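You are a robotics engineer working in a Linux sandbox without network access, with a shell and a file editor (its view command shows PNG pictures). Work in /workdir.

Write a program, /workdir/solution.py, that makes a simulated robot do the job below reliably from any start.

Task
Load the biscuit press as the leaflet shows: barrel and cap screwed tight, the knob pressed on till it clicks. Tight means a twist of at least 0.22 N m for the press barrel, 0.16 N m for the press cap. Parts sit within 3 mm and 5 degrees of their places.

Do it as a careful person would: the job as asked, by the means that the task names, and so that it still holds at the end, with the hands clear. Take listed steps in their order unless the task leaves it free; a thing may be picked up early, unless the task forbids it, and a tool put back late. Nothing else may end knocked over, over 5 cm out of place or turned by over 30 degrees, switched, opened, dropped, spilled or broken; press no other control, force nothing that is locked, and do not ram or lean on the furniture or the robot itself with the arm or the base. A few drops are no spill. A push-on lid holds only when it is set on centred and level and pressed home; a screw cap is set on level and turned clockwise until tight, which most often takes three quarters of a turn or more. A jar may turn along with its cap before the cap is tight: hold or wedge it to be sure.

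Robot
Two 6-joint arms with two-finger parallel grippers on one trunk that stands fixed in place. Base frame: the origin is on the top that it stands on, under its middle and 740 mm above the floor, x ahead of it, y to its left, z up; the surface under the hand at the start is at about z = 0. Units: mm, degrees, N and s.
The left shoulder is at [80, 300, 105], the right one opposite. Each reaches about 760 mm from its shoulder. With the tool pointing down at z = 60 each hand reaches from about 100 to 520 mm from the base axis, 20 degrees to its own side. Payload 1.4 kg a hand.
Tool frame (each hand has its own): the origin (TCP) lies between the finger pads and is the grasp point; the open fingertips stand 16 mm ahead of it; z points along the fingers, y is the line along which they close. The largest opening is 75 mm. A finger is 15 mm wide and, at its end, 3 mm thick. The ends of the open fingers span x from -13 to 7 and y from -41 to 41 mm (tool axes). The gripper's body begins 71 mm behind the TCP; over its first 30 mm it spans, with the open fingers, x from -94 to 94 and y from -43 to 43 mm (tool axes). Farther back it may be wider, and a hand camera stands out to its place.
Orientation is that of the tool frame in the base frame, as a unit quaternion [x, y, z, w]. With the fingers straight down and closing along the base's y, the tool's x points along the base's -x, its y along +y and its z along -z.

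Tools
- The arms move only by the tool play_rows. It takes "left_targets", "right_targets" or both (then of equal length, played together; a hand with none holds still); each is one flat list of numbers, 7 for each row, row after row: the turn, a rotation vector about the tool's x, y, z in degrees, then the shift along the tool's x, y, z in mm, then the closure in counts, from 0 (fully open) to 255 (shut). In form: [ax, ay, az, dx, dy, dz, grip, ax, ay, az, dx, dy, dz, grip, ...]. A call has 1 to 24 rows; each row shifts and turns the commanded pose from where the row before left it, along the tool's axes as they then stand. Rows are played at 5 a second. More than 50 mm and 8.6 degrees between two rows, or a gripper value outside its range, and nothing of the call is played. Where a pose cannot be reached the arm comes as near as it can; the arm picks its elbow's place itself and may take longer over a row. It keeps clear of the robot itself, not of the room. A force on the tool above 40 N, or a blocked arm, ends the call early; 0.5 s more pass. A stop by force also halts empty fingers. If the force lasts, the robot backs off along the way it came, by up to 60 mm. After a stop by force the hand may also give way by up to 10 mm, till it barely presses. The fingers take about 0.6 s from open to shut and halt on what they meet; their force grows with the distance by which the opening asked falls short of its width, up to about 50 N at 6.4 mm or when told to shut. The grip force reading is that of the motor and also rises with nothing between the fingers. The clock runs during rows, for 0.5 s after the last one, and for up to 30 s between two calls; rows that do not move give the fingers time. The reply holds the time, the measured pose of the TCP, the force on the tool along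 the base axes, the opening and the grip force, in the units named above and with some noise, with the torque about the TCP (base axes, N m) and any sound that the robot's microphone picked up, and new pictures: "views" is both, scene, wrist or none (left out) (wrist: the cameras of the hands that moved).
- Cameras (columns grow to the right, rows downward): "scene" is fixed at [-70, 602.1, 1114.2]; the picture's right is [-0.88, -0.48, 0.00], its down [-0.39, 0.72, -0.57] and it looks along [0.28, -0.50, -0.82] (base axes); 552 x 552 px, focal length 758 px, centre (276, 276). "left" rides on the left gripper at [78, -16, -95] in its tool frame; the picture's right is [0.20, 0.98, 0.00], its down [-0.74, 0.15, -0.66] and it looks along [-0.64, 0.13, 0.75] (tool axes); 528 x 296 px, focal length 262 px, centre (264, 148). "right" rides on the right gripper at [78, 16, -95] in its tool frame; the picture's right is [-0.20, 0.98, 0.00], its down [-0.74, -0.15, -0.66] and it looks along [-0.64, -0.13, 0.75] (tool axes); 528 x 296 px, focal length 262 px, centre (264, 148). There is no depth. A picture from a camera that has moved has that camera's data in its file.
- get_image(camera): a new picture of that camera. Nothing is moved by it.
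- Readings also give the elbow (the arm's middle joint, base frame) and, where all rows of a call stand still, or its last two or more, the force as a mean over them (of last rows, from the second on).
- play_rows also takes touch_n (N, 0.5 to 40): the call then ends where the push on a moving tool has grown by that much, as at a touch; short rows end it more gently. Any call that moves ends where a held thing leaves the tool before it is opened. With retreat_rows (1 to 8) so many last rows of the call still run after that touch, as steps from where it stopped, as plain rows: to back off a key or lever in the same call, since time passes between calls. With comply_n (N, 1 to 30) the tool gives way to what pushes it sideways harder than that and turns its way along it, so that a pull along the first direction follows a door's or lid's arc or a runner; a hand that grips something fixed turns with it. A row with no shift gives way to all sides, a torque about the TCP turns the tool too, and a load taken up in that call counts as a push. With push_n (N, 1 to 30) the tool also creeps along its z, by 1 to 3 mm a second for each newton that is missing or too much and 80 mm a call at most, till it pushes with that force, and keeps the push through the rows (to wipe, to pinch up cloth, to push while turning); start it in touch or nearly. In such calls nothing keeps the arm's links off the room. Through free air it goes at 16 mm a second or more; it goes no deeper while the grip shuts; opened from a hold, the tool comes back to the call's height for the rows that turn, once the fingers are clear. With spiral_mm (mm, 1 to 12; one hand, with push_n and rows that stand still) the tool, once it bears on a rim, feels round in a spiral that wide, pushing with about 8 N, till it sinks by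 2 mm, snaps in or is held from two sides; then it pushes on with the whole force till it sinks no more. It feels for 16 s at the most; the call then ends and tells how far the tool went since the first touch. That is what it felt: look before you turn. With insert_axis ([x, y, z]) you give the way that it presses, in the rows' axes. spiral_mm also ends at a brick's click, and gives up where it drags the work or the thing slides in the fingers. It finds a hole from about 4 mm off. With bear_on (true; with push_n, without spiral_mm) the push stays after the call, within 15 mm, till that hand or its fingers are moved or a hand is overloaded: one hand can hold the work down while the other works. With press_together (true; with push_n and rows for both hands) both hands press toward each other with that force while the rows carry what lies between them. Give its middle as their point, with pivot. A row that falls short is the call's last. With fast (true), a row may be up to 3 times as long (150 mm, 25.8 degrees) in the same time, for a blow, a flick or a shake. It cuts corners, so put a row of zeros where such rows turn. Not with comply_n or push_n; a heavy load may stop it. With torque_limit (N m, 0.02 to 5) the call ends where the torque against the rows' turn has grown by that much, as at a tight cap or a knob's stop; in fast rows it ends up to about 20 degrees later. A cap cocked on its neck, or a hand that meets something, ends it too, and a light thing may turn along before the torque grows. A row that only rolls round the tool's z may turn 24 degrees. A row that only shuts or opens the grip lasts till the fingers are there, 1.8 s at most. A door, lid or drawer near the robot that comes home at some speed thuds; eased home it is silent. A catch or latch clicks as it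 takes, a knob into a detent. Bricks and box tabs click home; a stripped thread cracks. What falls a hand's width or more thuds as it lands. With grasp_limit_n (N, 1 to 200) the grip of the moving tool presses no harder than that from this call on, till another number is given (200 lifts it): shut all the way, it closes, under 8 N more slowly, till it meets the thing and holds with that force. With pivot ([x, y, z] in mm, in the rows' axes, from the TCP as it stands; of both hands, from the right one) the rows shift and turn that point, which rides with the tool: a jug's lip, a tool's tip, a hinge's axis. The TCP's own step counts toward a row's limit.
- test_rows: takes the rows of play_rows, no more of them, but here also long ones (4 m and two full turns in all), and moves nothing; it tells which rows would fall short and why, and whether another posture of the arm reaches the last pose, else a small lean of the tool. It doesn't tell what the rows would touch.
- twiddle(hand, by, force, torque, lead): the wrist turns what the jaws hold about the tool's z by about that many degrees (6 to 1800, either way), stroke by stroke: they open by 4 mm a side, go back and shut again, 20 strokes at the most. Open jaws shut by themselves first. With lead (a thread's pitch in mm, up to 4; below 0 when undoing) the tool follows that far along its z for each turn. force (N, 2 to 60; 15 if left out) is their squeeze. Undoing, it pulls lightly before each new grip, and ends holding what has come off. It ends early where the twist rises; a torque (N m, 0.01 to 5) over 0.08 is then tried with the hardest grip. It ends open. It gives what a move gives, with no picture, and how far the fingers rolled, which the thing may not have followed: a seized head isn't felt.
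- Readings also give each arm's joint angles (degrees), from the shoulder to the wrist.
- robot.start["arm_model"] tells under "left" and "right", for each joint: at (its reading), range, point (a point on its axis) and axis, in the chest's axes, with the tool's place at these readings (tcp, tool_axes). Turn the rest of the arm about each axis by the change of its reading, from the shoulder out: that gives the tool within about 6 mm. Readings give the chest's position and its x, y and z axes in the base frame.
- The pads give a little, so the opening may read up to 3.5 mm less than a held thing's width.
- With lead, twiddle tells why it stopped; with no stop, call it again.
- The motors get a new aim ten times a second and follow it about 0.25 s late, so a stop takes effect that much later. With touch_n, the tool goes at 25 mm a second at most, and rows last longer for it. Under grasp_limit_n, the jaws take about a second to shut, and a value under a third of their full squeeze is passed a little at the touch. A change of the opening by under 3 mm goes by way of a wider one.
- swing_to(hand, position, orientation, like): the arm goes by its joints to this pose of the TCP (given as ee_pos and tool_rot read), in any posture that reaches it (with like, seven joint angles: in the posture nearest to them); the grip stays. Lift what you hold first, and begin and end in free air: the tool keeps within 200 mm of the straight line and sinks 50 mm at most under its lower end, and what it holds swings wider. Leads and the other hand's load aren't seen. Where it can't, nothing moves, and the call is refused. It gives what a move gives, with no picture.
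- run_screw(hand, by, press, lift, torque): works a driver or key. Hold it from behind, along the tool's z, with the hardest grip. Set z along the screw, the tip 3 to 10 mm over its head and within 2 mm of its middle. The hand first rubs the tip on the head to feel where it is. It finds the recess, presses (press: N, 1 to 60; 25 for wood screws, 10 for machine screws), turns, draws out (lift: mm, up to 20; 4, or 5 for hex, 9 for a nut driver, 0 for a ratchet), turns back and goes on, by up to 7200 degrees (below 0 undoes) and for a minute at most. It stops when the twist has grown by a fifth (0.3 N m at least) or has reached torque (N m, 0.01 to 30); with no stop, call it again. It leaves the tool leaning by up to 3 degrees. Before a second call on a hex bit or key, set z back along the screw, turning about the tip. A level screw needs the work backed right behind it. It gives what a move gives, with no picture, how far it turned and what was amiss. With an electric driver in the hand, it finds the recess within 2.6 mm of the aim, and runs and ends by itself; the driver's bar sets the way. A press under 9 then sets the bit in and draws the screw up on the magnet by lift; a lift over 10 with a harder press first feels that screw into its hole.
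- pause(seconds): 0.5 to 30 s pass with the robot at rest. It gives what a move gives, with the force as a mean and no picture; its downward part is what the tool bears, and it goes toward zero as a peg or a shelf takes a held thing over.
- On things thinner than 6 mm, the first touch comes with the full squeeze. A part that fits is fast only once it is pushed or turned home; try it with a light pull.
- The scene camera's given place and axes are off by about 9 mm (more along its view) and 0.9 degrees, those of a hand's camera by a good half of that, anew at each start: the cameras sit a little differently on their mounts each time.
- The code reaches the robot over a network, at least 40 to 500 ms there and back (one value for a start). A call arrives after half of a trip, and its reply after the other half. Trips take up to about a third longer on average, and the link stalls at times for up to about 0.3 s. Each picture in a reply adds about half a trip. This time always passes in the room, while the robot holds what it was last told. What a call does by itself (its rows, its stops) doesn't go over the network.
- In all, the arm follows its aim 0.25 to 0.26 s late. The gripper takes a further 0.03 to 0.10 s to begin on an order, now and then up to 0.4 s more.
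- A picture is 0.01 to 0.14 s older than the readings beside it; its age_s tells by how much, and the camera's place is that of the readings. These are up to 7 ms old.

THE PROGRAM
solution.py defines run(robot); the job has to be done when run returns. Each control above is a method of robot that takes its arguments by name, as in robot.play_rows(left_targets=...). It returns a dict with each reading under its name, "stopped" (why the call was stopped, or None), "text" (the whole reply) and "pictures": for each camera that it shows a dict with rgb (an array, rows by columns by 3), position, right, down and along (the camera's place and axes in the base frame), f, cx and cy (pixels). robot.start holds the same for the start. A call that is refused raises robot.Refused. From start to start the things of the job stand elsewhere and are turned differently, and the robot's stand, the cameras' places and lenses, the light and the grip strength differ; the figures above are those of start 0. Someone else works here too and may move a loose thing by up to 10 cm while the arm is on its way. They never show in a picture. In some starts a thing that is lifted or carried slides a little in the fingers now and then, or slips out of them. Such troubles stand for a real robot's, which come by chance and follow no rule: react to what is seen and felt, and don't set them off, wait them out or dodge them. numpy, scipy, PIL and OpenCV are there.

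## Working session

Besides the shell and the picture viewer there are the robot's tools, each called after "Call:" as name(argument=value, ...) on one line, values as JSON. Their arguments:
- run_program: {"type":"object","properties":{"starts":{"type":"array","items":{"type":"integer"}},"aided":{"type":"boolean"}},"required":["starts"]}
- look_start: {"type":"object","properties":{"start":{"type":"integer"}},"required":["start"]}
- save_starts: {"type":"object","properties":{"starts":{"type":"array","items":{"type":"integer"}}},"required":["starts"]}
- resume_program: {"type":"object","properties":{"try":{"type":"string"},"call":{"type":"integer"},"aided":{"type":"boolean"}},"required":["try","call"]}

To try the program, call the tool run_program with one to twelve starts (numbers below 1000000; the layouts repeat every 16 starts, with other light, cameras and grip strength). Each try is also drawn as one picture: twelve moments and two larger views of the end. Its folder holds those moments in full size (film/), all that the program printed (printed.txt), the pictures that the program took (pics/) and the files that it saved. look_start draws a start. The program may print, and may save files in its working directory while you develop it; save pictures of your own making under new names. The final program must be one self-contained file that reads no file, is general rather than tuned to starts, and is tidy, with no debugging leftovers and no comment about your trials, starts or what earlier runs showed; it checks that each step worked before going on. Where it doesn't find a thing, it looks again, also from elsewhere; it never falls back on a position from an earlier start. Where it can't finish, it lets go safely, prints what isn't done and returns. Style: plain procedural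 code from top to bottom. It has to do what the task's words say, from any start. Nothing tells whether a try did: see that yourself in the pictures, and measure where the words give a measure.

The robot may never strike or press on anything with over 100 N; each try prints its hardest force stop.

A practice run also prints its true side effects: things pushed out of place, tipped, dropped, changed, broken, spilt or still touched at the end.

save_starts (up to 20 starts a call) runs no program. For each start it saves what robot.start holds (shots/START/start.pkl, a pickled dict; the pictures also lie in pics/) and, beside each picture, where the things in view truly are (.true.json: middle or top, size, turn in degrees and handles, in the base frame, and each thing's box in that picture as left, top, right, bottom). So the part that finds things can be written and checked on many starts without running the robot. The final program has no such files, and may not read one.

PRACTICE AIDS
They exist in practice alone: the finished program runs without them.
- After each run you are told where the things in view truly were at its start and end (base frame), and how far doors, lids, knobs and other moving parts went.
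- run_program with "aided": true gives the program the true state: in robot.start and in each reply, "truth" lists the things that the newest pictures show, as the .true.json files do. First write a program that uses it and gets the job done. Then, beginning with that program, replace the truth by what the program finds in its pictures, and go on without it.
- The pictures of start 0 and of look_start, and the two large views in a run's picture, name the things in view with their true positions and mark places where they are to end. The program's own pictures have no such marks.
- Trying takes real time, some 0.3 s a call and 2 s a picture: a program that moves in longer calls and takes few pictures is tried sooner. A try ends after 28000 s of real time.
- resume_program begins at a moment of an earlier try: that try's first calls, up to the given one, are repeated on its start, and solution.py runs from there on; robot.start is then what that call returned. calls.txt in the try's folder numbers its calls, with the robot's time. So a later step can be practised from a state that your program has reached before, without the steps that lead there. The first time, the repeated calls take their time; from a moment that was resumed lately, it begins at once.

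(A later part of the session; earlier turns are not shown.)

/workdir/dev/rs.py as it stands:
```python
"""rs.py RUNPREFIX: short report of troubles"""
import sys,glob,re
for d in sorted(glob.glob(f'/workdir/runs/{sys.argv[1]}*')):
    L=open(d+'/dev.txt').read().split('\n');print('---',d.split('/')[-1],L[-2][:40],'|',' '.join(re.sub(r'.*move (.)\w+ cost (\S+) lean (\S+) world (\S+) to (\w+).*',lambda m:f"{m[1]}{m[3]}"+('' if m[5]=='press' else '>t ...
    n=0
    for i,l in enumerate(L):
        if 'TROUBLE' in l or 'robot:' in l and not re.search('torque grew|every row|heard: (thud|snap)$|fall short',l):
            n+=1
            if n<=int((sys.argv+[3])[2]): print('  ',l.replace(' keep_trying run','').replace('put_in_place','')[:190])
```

Call:
run_program(starts=[51,52,53,54,55,56], aided=true)

```text
start 51: the program ran to its end; ended at 403 s after 252 calls; force stops 1, the hardest at 40 N; side effects: none; picture: runs/028_start51/film.png
truly, at the start (base frame, mm): press foot ring middle [243.0, 10.0, 15.0], turned 44.0 degrees; star disc middle [201.0, 213.0, 31.0], turned -98.0 degrees; plain dough roll middle [140.0, 60.0, 15.0], turned -176.0 degrees; cocoa dough roll middle [100.0, 178.0, 15.0], turned -32.0 degrees; press plunger middle [233.0, -136.0, 71.0], turned 47.0 degrees; press barrel middle [354.0, -27.0, 55.0], turned -19.0 degrees; press cap middle [246.0, -251.0, 12.0], turned -43.0 degrees; plunger knob middle [220.0, 303.0, 13.0], turned 15.0 degrees; dough board middle [269.0, 203.0, 15.0], turned -98.0 degrees; press parts board middle [255.0, -140.0, 9.0], turned -90.0 degrees; biscuit press leaflet middle [519.0, -7.0, 133.0], turned -92.0 degrees; pipette rack middle [215.0, 530.0, 15.0], turned -90.0 degrees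; apple juice pipette middle [148.0, 529.0, 37.0], turned -90.0 degrees; four cup tin middle [215.0, 675.0, 14.0], turned -90.0 degrees; cake feeding leaflet middle [464.0, 725.0, 133.0], turned -90.0 degrees
truly, at the end (base frame, mm): press foot ring middle [258.0, 87.0, 15.0], turned 16.0 degrees; star disc middle [257.0, 87.0, 17.0], turned -131.0 degrees; plain dough roll middle [140.0, 60.0, 15.0], turned -176.0 degrees; cocoa dough roll middle [100.0, 178.0, 15.0], turned -32.0 degrees; press plunger middle [233.0, -136.0, 71.0], turned 47.0 degrees; press barrel middle [258.0, 87.0, 73.0], turned -18.0 degrees; press cap middle [246.0, -251.0, 12.0], turned -43.0 degrees; plunger knob middle [220.0, 303.0, 13.0], turned 15.0 degrees; dough board middle [269.0, 203.0, 15.0], turned -98.0 degrees; press parts board middle [255.0, -140.0, 9.0], turned -90.0 degrees; biscuit press leaflet middle [519.0, -7.0, 133.0], turned -92.0 degrees
Trying again, for the ring slipped out of the fingers
Trying again, for the barrel is tight but not down
Trying again, for the ring is not where it was
Trying again, for the ring is not where it was
Given up, for the barrel could not be fitted. Not done: barrel, plain roll, cocoa roll, plunger, cap, knob.
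The left hand is not clear yet, for the left arm has no free way
The left hand is not clear yet, for the left arm has no free way
The left hand is not clear yet, for the left arm has no free way

start 52: the program ran to its end; ended at 288 s after 184 calls; force stops 0; side effects: none; picture: runs/028_start52/film.png
truly, at the start (base frame, mm): press foot ring middle [364.0, -15.0, 15.0], turned -78.0 degrees; star disc middle [280.0, 138.0, 31.0], turned -79.0 degrees; plain dough roll middle [492.0, 101.0, 21.0], turned 78.0 degrees; cocoa dough roll middle [456.0, -92.0, 15.0], turned 109.0 degrees; press plunger middle [207.0, -151.0, 53.0], turned -128.0 degrees; press barrel middle [386.0, -295.0, 55.0], turned 106.0 degrees; press cap middle [312.0, -132.0, 30.0], turned 78.0 degrees; plunger knob middle [264.0, -49.0, 13.0], turned 42.0 degrees; press parts board middle [355.0, -190.0, 9.0], turned -90.0 degrees; dough board middle [347.0, 151.0, 15.0], turned -79.0 degrees; apple juice pipette middle [380.0, 480.0, 37.0], turned -90.0 degrees; pipette rack middle [315.0, 480.0, 15.0], turned -90.0 degrees; biscuit press leaflet middle [615.0, -4.0, 133.0], turned -89.0 degrees; cake feeding leaflet middle [564.0, 675.0, 133.0], turned -90.0 degrees
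truly, at the end (base frame, mm): press foot ring middle [182.0, 54.0, 15.0], turned -49.0 degrees; star disc middle [181.0, 55.0, 17.0], turned -80.0 degrees; plain dough roll middle [492.0, 101.0, 21.0], turned 78.0 degrees; cocoa dough roll middle [456.0, -92.0, 15.0], turned 109.0 degrees; press plunger middle [207.0, -151.0, 53.0], turned -128.0 degrees; press barrel middle [182.0, 54.0, 79.0], turned 177.0 degrees; press cap middle [312.0, -132.0, 30.0], turned 78.0 degrees; plunger knob middle [264.0, -49.0, 13.0], turned 42.0 degrees; dough board middle [347.0, 151.0, 15.0], turned -79.0 degrees; pipette rack middle [315.0, 480.0, 15.0], turned -90.0 degrees; press parts board middle [355.0, -190.0, 9.0], turned -90.0 degrees; biscuit press leaflet middle [615.0, -4.0, 133.0], turned -89.0 degrees
Trying again, for the ring slipped out of the fingers
Trying again, for the left arm has no free way
Trying again, for the left arm has no free way
Trying again, for the left arm has no free way
Given up, for the barrel could not be fitted. Not done: barrel, plain roll, cocoa roll, plunger, cap, knob.
The left hand is not clear yet, for the left arm has no free way
The left hand is not clear yet, for the left arm has no free way
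The left hand is not clear yet, for the left arm has no free way

start 53: the program ran to its end; ended at 276 s after 142 calls; force stops 0; side effects: none; picture: runs/028_start53/film.png
truly, at the start (base frame, mm): press foot ring middle [261.0, 52.0, 15.0], turned 179.0 degrees; star disc middle [234.0, 237.0, 31.0], turned -80.0 degrees; plain dough roll middle [336.0, 293.0, 33.0], turned 112.0 degrees; cocoa dough roll middle [265.0, 132.0, 21.0], turned -173.0 degrees; press plunger middle [414.0, -20.0, 53.0], turned -45.0 degrees; press barrel middle [147.0, -84.0, 55.0], turned 99.0 degrees; press cap middle [245.0, -269.0, 25.0], turned -116.0 degrees; plunger knob middle [246.0, -155.0, 31.0], turned 162.0 degrees; dough board middle [301.0, 248.0, 15.0], turned -80.0 degrees; press parts board middle [310.0, -189.0, 9.0], turned -89.0 degrees; biscuit press leaflet middle [583.0, 36.0, 133.0], turned -90.0 degrees; cake feeding leaflet middle [514.0, 725.0, 133.0], turned -90.0 degrees
truly, at the end (base frame, mm): press foot ring middle [243.0, -1.0, 15.0], turned 164.0 degrees; star disc middle [268.0, 121.0, 1.0], turned 152.0 degrees; plain dough roll middle [336.0, 293.0, 33.0], turned 112.0 degrees; cocoa dough roll middle [202.0, 124.0, 21.0], turned 7.0 degrees; press plunger middle [414.0, -20.0, 53.0], turned -45.0 degrees; press barrel middle [147.0, -84.0, 55.0], turned 99.0 degrees; press cap middle [245.0, -269.0, 25.0], turned -116.0 degrees; plunger knob middle [246.0, -155.0, 31.0], turned 162.0 degrees; press parts board middle [310.0, -189.0, 9.0], turned -89.0 degrees; dough board middle [301.0, 248.0, 15.0], turned -80.0 degrees
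Trying again, for the disc slipped out of the fingers
Trying again, for the disc slipped out of the fingers
Trying again, for the disc slipped out of the fingers
Given up, for the disc could not be fitted. Not done: disc, barrel, plain roll, cocoa roll, plunger, cap, knob.

start 54: the program ran to its end; ended at 532 s after 290 calls; force stops 0; side effects: none; picture: runs/028_start54/film.png
truly, at the start (base frame, mm): press foot ring middle [228.0, 14.0, 15.0], turned -39.0 degrees; star disc middle [233.0, 206.0, 31.0], turned -91.0 degrees; plain dough roll middle [142.0, 215.0, 15.0], turned 155.0 degrees; cocoa dough roll middle [261.0, 118.0, 15.0], turned -139.0 degrees; press plunger middle [158.0, -137.0, 53.0], turned 52.0 degrees; press barrel middle [293.0, -247.0, 55.0], turned 165.0 degrees; press cap middle [372.0, 26.0, 12.0], turned 31.0 degrees; plunger knob middle [324.0, -8.0, 13.0], turned -122.0 degrees; dough board middle [301.0, 205.0, 15.0], turned -91.0 degrees; biscuit press leaflet middle [554.0, 146.0, 133.0], turned -90.0 degrees; press parts board middle [305.0, -140.0, 9.0], turned -90.0 degrees; pipette rack middle [265.0, 530.0, 15.0], turned -90.0 degrees; grape juice pipette middle [242.0, 531.0, 37.0], turned -90.0 degrees; apple juice pipette middle [198.0, 529.0, 37.0], turned -90.0 degrees; four cup tin middle [265.0, 675.0, 14.0], turned -90.0 degrees; cake feeding leaflet middle [514.0, 725.0, 133.0], turned -90.0 degrees
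truly, at the end (base frame, mm): press foot ring middle [193.0, 44.0, 15.0], turned -126.0 degrees; star disc middle [192.0, 45.0, 17.0], turned 98.0 degrees; plain dough roll middle [142.0, 215.0, 15.0], turned 155.0 degrees; cocoa dough roll middle [285.0, 67.0, 15.0], turned -137.0 degrees; press plunger middle [158.0, -137.0, 53.0], turned 52.0 degrees; press barrel middle [193.0, 44.0, 73.0], turned 133.0 degrees; press cap middle [372.0, 26.0, 12.0], turned 31.0 degrees; plunger knob middle [324.0, -8.0, 13.0], turned -122.0 degrees; apple juice pipette middle [198.0, 529.0, 37.0], turned -90.0 degrees; grape juice pipette middle [242.0, 531.0, 37.0], turned -90.0 degrees; grape juice pipette middle [286.0, 529.0, 37.0], turned -90.0 degrees; apple juice pipette middle [330.0, 530.0, 37.0], turned -90.0 degrees; dough board middle [301.0, 205.0, 15.0], turned -91.0 degrees; pipette rack middle [265.0, 530.0, 15.0], turned -90.0 degrees; press parts board middle [305.0, -140.0, 9.0], turned -90.0 degrees; biscuit press leaflet middle [554.0, 146.0, 133.0], turned -90.0 degrees
Trying again, for the barrel is tight but not down
Trying again, for the right arm has no free way
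Trying again, for the plain roll is not where it was
Trying again, for the plain roll is not where it was
Given up, for the plain roll could not be fitted. Not done: plain roll, cocoa roll, plunger, cap, knob.

start 55: the program ran to its end; ended at 797 s after 484 calls; force stops 0; side effects: none; picture: runs/028_start55/film.png
truly, at the start (base frame, mm): press foot ring middle [280.0, 19.0, 15.0], turned 151.0 degrees; star disc middle [281.0, 180.0, 31.0], turned -80.0 degrees; plain dough roll middle [491.0, 162.0, 21.0], turned 88.0 degrees; cocoa dough roll middle [382.0, 39.0, 15.0], turned 168.0 degrees; press plunger middle [306.0, -191.0, 71.0], turned -42.0 degrees; press barrel middle [442.0, 10.0, 26.0], turned -21.0 degrees; press cap middle [215.0, -187.0, 12.0], turned -31.0 degrees; plunger knob middle [357.0, -86.0, 31.0], turned -180.0 degrees; dough board middle [348.0, 192.0, 15.0], turned -80.0 degrees; press parts board middle [355.0, -147.0, 9.0], turned -89.0 degrees; pipette rack middle [315.0, 530.0, 15.0], turned -90.0 degrees; biscuit press leaflet middle [610.0, 30.0, 133.0], turned -90.0 degrees
truly, at the end (base frame, mm): press foot ring middle [203.0, 55.0, 15.0], turned 67.0 degrees; plain dough roll middle [202.0, 55.0, 33.0], turned -157.0 degrees; cocoa dough roll middle [203.0, 54.0, 63.0], turned 142.0 degrees; press plunger middle [203.0, 54.0, 130.0], turned 3.0 degrees; press barrel middle [203.0, 55.0, 73.0], turned 27.0 degrees; press cap middle [203.0, 55.0, 128.0], turned -78.0 degrees; plunger knob middle [203.0, 54.0, 182.0], turned -149.0 degrees; press parts board middle [355.0, -147.0, 9.0], turned -89.0 degrees; dough board middle [348.0, 192.0, 15.0], turned -80.0 degrees
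The press is loaded.

start 56: the program ran to its end; ended at 459 s after 259 calls; force stops 0; side effects: none; picture: runs/028_start56/film.png
truly, at the start (base frame, mm): press foot ring middle [315.0, -121.0, 15.0], turned 92.0 degrees; star disc middle [295.0, 88.0, 31.0], turned -100.0 degrees; plain dough roll middle [360.0, 76.0, 33.0], turned -83.0 degrees; cocoa dough roll middle [462.0, -145.0, 15.0], turned -15.0 degrees; press plunger middle [442.0, -391.0, 53.0], turned -8.0 degrees; press barrel middle [305.0, -430.0, 26.0], turned 170.0 degrees; press cap middle [259.0, -222.0, 25.0], turned -104.0 degrees; plunger knob middle [371.0, -11.0, 16.0], turned 39.0 degrees; press parts board middle [360.0, -287.0, 9.0], turned -100.0 degrees; apple juice pipette middle [380.0, 430.0, 37.0], turned -90.0 degrees; grape juice pipette middle [336.0, 429.0, 37.0], turned -90.0 degrees; pipette rack middle [315.0, 430.0, 15.0], turned -90.0 degrees; dough board middle [362.0, 75.0, 15.0], turned -100.0 degrees; four cup tin middle [315.0, 575.0, 14.0], turned -90.0 degrees; biscuit press leaflet middle [612.0, -22.0, 133.0], turned -90.0 degrees; cake feeding leaflet middle [564.0, 625.0, 133.0], turned -90.0 degrees
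truly, at the end (base frame, mm): press foot ring middle [195.0, -54.0, 15.0], turned 108.0 degrees; star disc middle [194.0, -53.0, 17.0], turned -158.0 degrees; plain dough roll middle [360.0, 76.0, 33.0], turned -83.0 degrees; cocoa dough roll middle [462.0, -145.0, 15.0], turned -15.0 degrees; press plunger middle [442.0, -391.0, 53.0], turned -8.0 degrees; press barrel middle [195.0, -54.0, 73.0], turned -84.0 degrees; press cap middle [259.0, -222.0, 25.0], turned -104.0 degrees; plunger knob middle [371.0, -11.0, 16.0], turned 39.0 degrees; press parts board middle [360.0, -287.0, 9.0], turned -100.0 degrees; apple juice pipette middle [248.0, 429.0, 37.0], turned -90.0 degrees; grape juice pipette middle [292.0, 431.0, 37.0], turned -90.0 degrees; grape juice pipette middle [336.0, 429.0, 37.0], turned -90.0 degrees; dough board middle [362.0, 75.0, 15.0], turned -100.0 degrees; apple juice pipette middle [380.0, 430.0, 37.0], turned -90.0 degrees; pipette rack middle [315.0, 430.0, 15.0], turned -90.0 degrees; four cup tin middle [315.0, 575.0, 14.0], turned -90.0 degrees
Trying again, for the right arm has no free way
Trying again, for the right arm has no free way
Trying again, for the right arm has no free way
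Given up, for the barrel could not be fitted. Not done: barrel, plain roll, cocoa roll, plunger, cap, knob.
The right hand is not clear yet, for the right arm has no free way
The right hand is not clear yet, for the right arm has no free way
The right hand is not clear yet, for the right arm has no free way
```

```bash
cd /workdir/dev; python3 rs.py 028
```

```text
--- 028_start51 [252] END t=403 real=439 | l-0>t l-0>t l-0 r20
   [50]    robot: stopped in row 9 (left hand): the held thing left the tool; the commanded pose is now the measured one
   [50] TROUBLE the ring slipped out of the fingers < check_hold play try_travel travel bring set_down  fit 0.52
   [78]    robot: stops so far: 1, the hardest at 40 N / stopped in row 1 (left hand): the force on the tool passed its limit at 40 N (the readings are from after the stop); the commanded pose 
--- 028_start52 [184] END t=288 real=342 | r10>t r10>t l-0 r20
   [48] TROUBLE the ring slipped out of the fingers < check_hold play move take  fit 0.58
   [49]    robot: stopped in row 2 (right hand): the held thing left the tool; the commanded pose is now the measured one
   [181] TROUBLE the left arm has no free way < travel tighten fit 0.44
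--- 028_start53 [142] END t=276 real=294 | l-0>t l-0 l-0 l-0
   [82]    robot: stopped in row 3 (left hand): the held thing left the tool; the commanded pose is now the measured one
   [82] TROUBLE the disc slipped out of the fingers < check_hold play move take  fit 0.48
   [104]    robot: stopped in row 6 (left hand): the held thing left the tool; the commanded pose is now the measured one
--- 028_start54 [290] END t=532 real=511 | l-0>t l-0 r20 r40 r40 r40
   [191] TROUBLE the barrel is tight but not down < tighten fit 0.34
   [231] TROUBLE the right arm has no free way < travel take  fit 0.12
   [256] TROUBLE the plain roll is not where it was < see_again take  fit 0.11
--- 028_start55 [484] END t=797 real=823 | l-0>t l-0 l-60 l-50 l20 r30 l30 r30
--- 028_start56 [259] END t=459 real=496 | r-0>t l10 r90>t r-40
   [247] TROUBLE the right arm has no free way < travel park go_to_look look_around is_seated tighten fit 0.36
   [250] TROUBLE the right arm has no free way < travel tighten fit 0.36
   [253] TROUBLE the right arm has no free way < travel tighten fit 0.36
```

```bash
cd /workdir; wc -l src/*.py; ls runs | tail -20
```

```text
  179 src/10_arm.py
  100 src/20_move.py
  114 src/25_edges.py
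  279 src/30_table.py
  209 src/40_shapes.py
  166 src/50_room.py
  210 src/55_find.py
   40 src/60_survey.py
  135 src/65_plan.py
  147 src/70_look.py
  172 src/75_handle.py
   85 src/80_screw.py
  118 src/90_run.py
 1954 total
017_start33
018_start33
019_start33
020_start33
021_start33
022_start33
023_start33
024_start33
025_start33
026_start50
026_start51
026_start52
026_start53
027_start50
028_start51
028_start52
028_start53
028_start54
028_start55
028_start56
```

```bash
cd /workdir/src; cat 00*.py 10_arm.py 20_move.py 2>/dev/null
```

```text
"""Load the biscuit press.

The hand cameras are calibrated on the speckle of the table top. The parts are
found by fitting their round shapes to the pictures, stood upright where need
be, and put together in the leaflet's order, each step checked by eye or feel.
"""
import re
from functools import cache
from itertools import islice, product

import cv2
import numpy as np
from scipy.linalg import block_diag
from scipy.spatial.distance import cdist
from scipy.spatial.transform import Rotation

HANDS = ("left", "right")
SIDE = {"left": 1.0, "right": -1.0}
OTHER = {"left": "right", "right": "left"}
UP = np.array([0.0, 0.0, 1.0])
DOWN = np.diag([-1.0, 1.0, -1.0])

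S = {}  # all that the program knows: the robot, its calibration, the things


class Trouble(Exception):
    """A step did not work out."""


# ---------------------------------------------------------------- geometry

def rot(degrees):
    return cv2.Rodrigues(np.radians(np.asarray(degrees, float)))[0]


def rotvec(matrix):
    return Rotation.from_matrix(matrix).as_rotvec(degrees=True)


def norm(v):
    return float(np.linalg.norm(v))


def unit(v):
    return np.asarray(v, float) / max(norm(v), 1e-9)


def angle(a, b):
    return float(np.degrees(np.arccos(np.clip(unit(a) @ unit(b), -1, 1))))


def turn_onto(a, b):
    """The shortest turn that takes direction a to direction b."""
    return rot(unit(np.cross(a, b)) * angle(a, b))


def level(bearing):
    return np.array([np.cos(np.radians(bearing)), np.sin(np.radians(bearing)), 0.0])


def bearing_of(v):
    return float(np.degrees(np.arctan2(v[1], v[0])))


def across(axis):
    """Two directions square to an axis and to each other."""
    a = unit(np.cross(axis, UP if abs(axis[2]) < 0.9 else [1.0, 0.0, 0.0]))
    return a, np.cross(axis, a)


def facing(bearing, lean=0.0, bank=0.0):
    """Fingers down, the camera looking along a bearing; lean raises its gaze."""
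    return rot([0, 0, bearing]) @ rot([bank, 0, 0]) @ rot([0, -lean, 0]) @ DOWN


# -------------------------------------------------------------- kinematics

JOINT_LOW = np.array([-148.0, -88.0, 2.0, -88.0, 2.0, -118.0])
JOINT_HIGH = np.array([173.0, 118.0, 150.0, 88.0, 178.0, 118.0])
JOINT_ZERO = np.array([0.0, 0.0, 90.0, 90.0, 90.0, 0.0])
JOINT_POINTS = np.array([[0, 0, 0], [20, 0, 105], [20, 0, 369], [265, 0, 429],
                         [265, 0, 355], [265, 0, 355]], float)
TCP_AT_ZERO = np.array([221.0, 0.0, 188.7])
WRIST_IN_TOOL = np.array([-44.0, 0.0, -166.3])

# How an arm differs from its readings: joint offsets (6), the camera's shift (3)
# and turn (3) on its mount, the give of the joints under weight (3), and the
# tilt (2) and shift (3) of the arm's foot.
ERROR_MEAN = np.array([0] * 12 + [0.35, 0, 0.9, 0, -0.8, 0, 0, -2.0])
ERROR_SPREAD = np.array([2, 0.7, 0.8, 3, 2, 3, 5, 3, 5, 0.5, 0.5, 0.5,
                         0.15, 0.25, 0.2, 0.1, 0.7, 0.5, 0.5, 2.0])
PLAY_SPREAD = np.array([0.1, 0.06, 0.06, 0.12, 0.12, 0.12])


def foot(hand):
    return np.array([60.0, 300.0 * SIDE[hand], 0.0])


def forward(hand, q):
    """The tool's pose at these joint angles (one set or many), and each joint's place and axis."""
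    s, turns = SIDE[hand], np.radians(q - JOINT_ZERO)[..., None, None]
    axes = np.array([[0, 0, -s], [0, 1, 0], [0, 1, 0], [0, 1, 0], [s, 0, 0], [0, 0, s]], float)
    R, t, joints = np.eye(3) + 0 * turns[..., 0, :, :], foot(hand), []
    for k, (point, axis) in enumerate(zip(JOINT_POINTS, axes)):
        (x, y, z), turn, place = axis, turns[..., k, :, :], R @ point + t
        skew = np.array([[0, -z, y], [z, 0, -x], [-y, x, 0]])
        joints.append((place, R @ axis))
        R = R @ (np.eye(3) + np.sin(turn) * skew + (1 - np.cos(turn)) * (skew @ skew))
        t = place - R @ point
    return R @ TCP_AT_ZERO + t, R @ DOWN, joints


def inverse(hand, p, R):
    """The joint angles for one tool pose or many; nan where it is out of reach."""
    x, y, z = np.moveaxis(p + R @ WRIST_IN_TOOL - foot(hand) - JOINT_POINTS[1, 2] * UP, -1, 0)
    yaw = np.arctan2(y, x)
    ahead = np.cos(yaw)[..., None] * R[..., 0, :] + np.sin(yaw)[..., None] * R[..., 1, :]
    aside = np.cos(yaw)[..., None] * R[..., 1, :] - np.sin(yaw)[..., None] * R[..., 0, :]
    pitch, side = np.arctan2(-ahead[..., 2], -R[..., 2, 2]), np.arcsin(np.clip(aside[..., 2], -1, 1))
    roll = np.arctan2(-aside[..., 0], aside[..., 1])
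    out, high = np.hypot(x, y) - 20 + 74 * np.sin(pitch), z + 74 * np.cos(pitch)
    upper, fore = 264.0, np.hypot(245, 60)
    cosine = (out ** 2 + high ** 2 - upper ** 2 - fore ** 2) / (2 * upper * fore)
    bend = np.arccos(np.where(np.abs(cosine) < 0.97, cosine, np.nan))
    shoulder = np.arctan2(out, high) - np.arctan2(fore * np.sin(bend), upper + fore * cosine)
    elbow, s = bend - np.arctan2(245, 60), SIDE[hand]
    return JOINT_ZERO + np.degrees(np.stack([-s * yaw, shoulder, elbow, pitch - shoulder - elbow, s * side, s * roll], -1))


def joint_errors(hand, q, error):
    p, R, joints = forward(hand, q)
    weight = p + R @ [-40, 0, -110]
    levers = [(weight - at)[..., 0] * axis[..., 1] - (weight - at)[..., 1] * axis[..., 0] for at, axis in joints]
    load = np.stack(levers, -1) / 300
    give = np.r_[0, error[12:15], 0.2, 0] * load + np.array([0, 0, 0, 0.1, 0.12, 0.05]) * np.tanh(load / 0.02)
    return error[:6] + give


def true_pose(hand, p, R, q, error, play):
    """Where the tool truly is when it reads (p, R) at joint angles q."""
    p0, R0, _ = forward(hand, q)
    p1, R1, _ = forward(hand, q + joint_errors(hand, q, error) + play)
    tilt = rot([error[15], error[16], 0])
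    p1 = p1 + R1 @ R0.T @ (p - p0)
    return foot(hand) + tilt @ (p1 - foot(hand)) + error[17:20], tilt @ R1 @ R0.T @ R


def joints_for(hand, p, R):
    """The joint readings at which the tool truly has a pose (or many)."""
    error = S["error"][hand]
    tilt = rot([error[15], error[16], 0])
    q = inverse(hand, foot(hand) + (p - error[17:20] - foot(hand)) @ tilt, tilt.T @ R)
    return q - joint_errors(hand, q - error[:6], error) - S["play"][hand]


def joint_room(q):
    """Degrees to the nearest end of a joint's range, or till the wrist comes too near the first joint's axis."""
    upper, fore, wrist = np.moveaxis(np.cumsum(np.radians(q - JOINT_ZERO)[..., 1:4], -1), -1, 0)
    out = 20 + 264 * np.sin(upper) + 245 * np.cos(fore) + 60 * np.sin(fore) - 74 * np.sin(wrist)
    room = np.minimum(np.minimum(q - JOINT_LOW, JOINT_HIGH - q).min(-1), (out - 70) / 5)
    return np.nan_to_num(room, nan=-99.0)


def read_joints(hand):
    return np.delete(np.array(S["read"][hand + "_joint angles"], float), 2)


def read_pose(hand):
    read = S["read"]
    return np.array(read[hand + "_ee_pos"], float), Rotation.from_quat(read[hand + "_tool_rot"]).as_matrix()


def tool(hand):
    """The tool's true pose now."""
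    return true_pose(hand, *read_pose(hand), read_joints(hand), S["error"][hand], S["play"][hand])


def opening(hand):
    return float(S["read"][hand + "_width"])


# ------------------------------------------------------------------ motion

SOFTNESS = np.degrees(1 / np.array([80.0, 80, 80, 10, 10, 10]))  # of the joints, in degrees for a N m


def call(name, **arguments):
    try:
        reply = getattr(S["robot"], name)(**arguments)
    except S["robot"].Refused as refusal:
        S["aim"] = {hand: read_pose(hand) for hand in HANDS}
        raise Trouble("a call was refused (%s)" % refusal) from refusal
    S["read"].update({k: v for k, v in reply.items() if k != "pictures"})
    return reply


def counts(width):
    return float(np.clip(255 * (1 - width / 75), 0, 255))


def rows_through(hand, poses, step):
    """Rows that lead the arm's aim through these poses (as read), in even steps."""
    rows, (p0, R0) = [], S["aim"][hand]
    for p1, R1 in poses:
        turn = rotvec(R0.T @ R1)
        n = int(max(1, np.ceil(norm(turn) / 8.4), np.ceil(norm(p1 - p0) / step)))
        for i in range(n):
            shift = (R0 @ rot(turn * i / n)).T @ (p1 - p0) / n
            rows.append([*(turn / n), *shift, S["grip"][hand]])
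        p0, R0 = p1, R1
    S["aim"][hand] = (p0, R0)
    return rows


def still(hand, n=1):
    return [[0.0] * 6 + [S["grip"][hand]]] * n


def play(rows, **options):
    """Play rows for one hand or both; the reply of the last call."""
    n = max(len(r) for r in rows.values())
    rows = {hand: r + still(hand, n - len(r)) for hand, r in rows.items()}
    for i in range(0, n, 24):
        targets = {hand + "_targets": [float(x) for row in r[i:i + 24] for x in row] for hand, r in rows.items()}
        reply = call("play_rows", **targets, **options)
        if reply["stopped"] or "out of reach" in reply["text"]:
            S["aim"].update({hand: read_pose(hand) for hand in rows})
            break
    for hand in rows:
        check_hold(hand)
    if "out of reach" in reply["text"]:
        raise Trouble("an arm fell short of its aim")
    return reply


def check_hold(hand):
    part = S["held"][hand]
    if part and opening(hand) < GRIPS[part["name"]][0] - 6:
        S["held"][hand], S["things"][part["name"]] = None, resting(part["name"], tool(hand)[0])
        raise Trouble("the %s slipped out of the fingers" % part["name"])


def levers(hand, q):
    """The joints' torques for each N and N m that the tool bears on something with."""
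    p, _, joints = forward(hand, q)
    return np.array([np.r_[np.cross(axis, p - at) / 1000, axis] for at, axis in joints])


def stiffness(hand):
    """The N that it takes to lift the tool by a millimetre."""
    return 0.001 / (np.radians(SOFTNESS) @ levers(hand, read_joints(hand))[:, 2] ** 2)


def aim_for(hand, p, R, push=0.0):
    """The aim that brings the tool to a true pose and has it push straight down there."""
    q = joints_for(hand, p, R)
    if joint_room(q) < -3:
        raise Trouble("a pose is out of the %s arm's reach" % hand)
    return forward(hand, q + S["lag"][hand] - push * SOFTNESS * levers(hand, q)[:, 2])[:2]


def move(hand, p, R, step=20.0, push=0.0, **options):
    """Move the tool in a straight line to a true pose."""
    return play({hand: rows_through(hand, [aim_for(hand, p, R, push)], step)}, **options)


def settle(hand, p, R, within=0.6, tries=8):
    """Take out what the soft joints leave short of a pose in free air; height counts less."""
    for _ in range(tries):
        p0, R0 = tool(hand)
        if norm((p - p0) * [1, 1, 0.4]) < within and norm(rotvec(R0.T @ R)) < 1:
            return
        S["lag"][hand] = np.clip(S["lag"][hand] + 0.8 * (joints_for(hand, p, R) - joints_for(hand, p0, R0)), -4, 4)
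        move(hand, p, R)


def set_jaws(hand, width, **options):
    S["grip"][hand] = counts(width)
    return play({hand: still(hand)}, **options)
```

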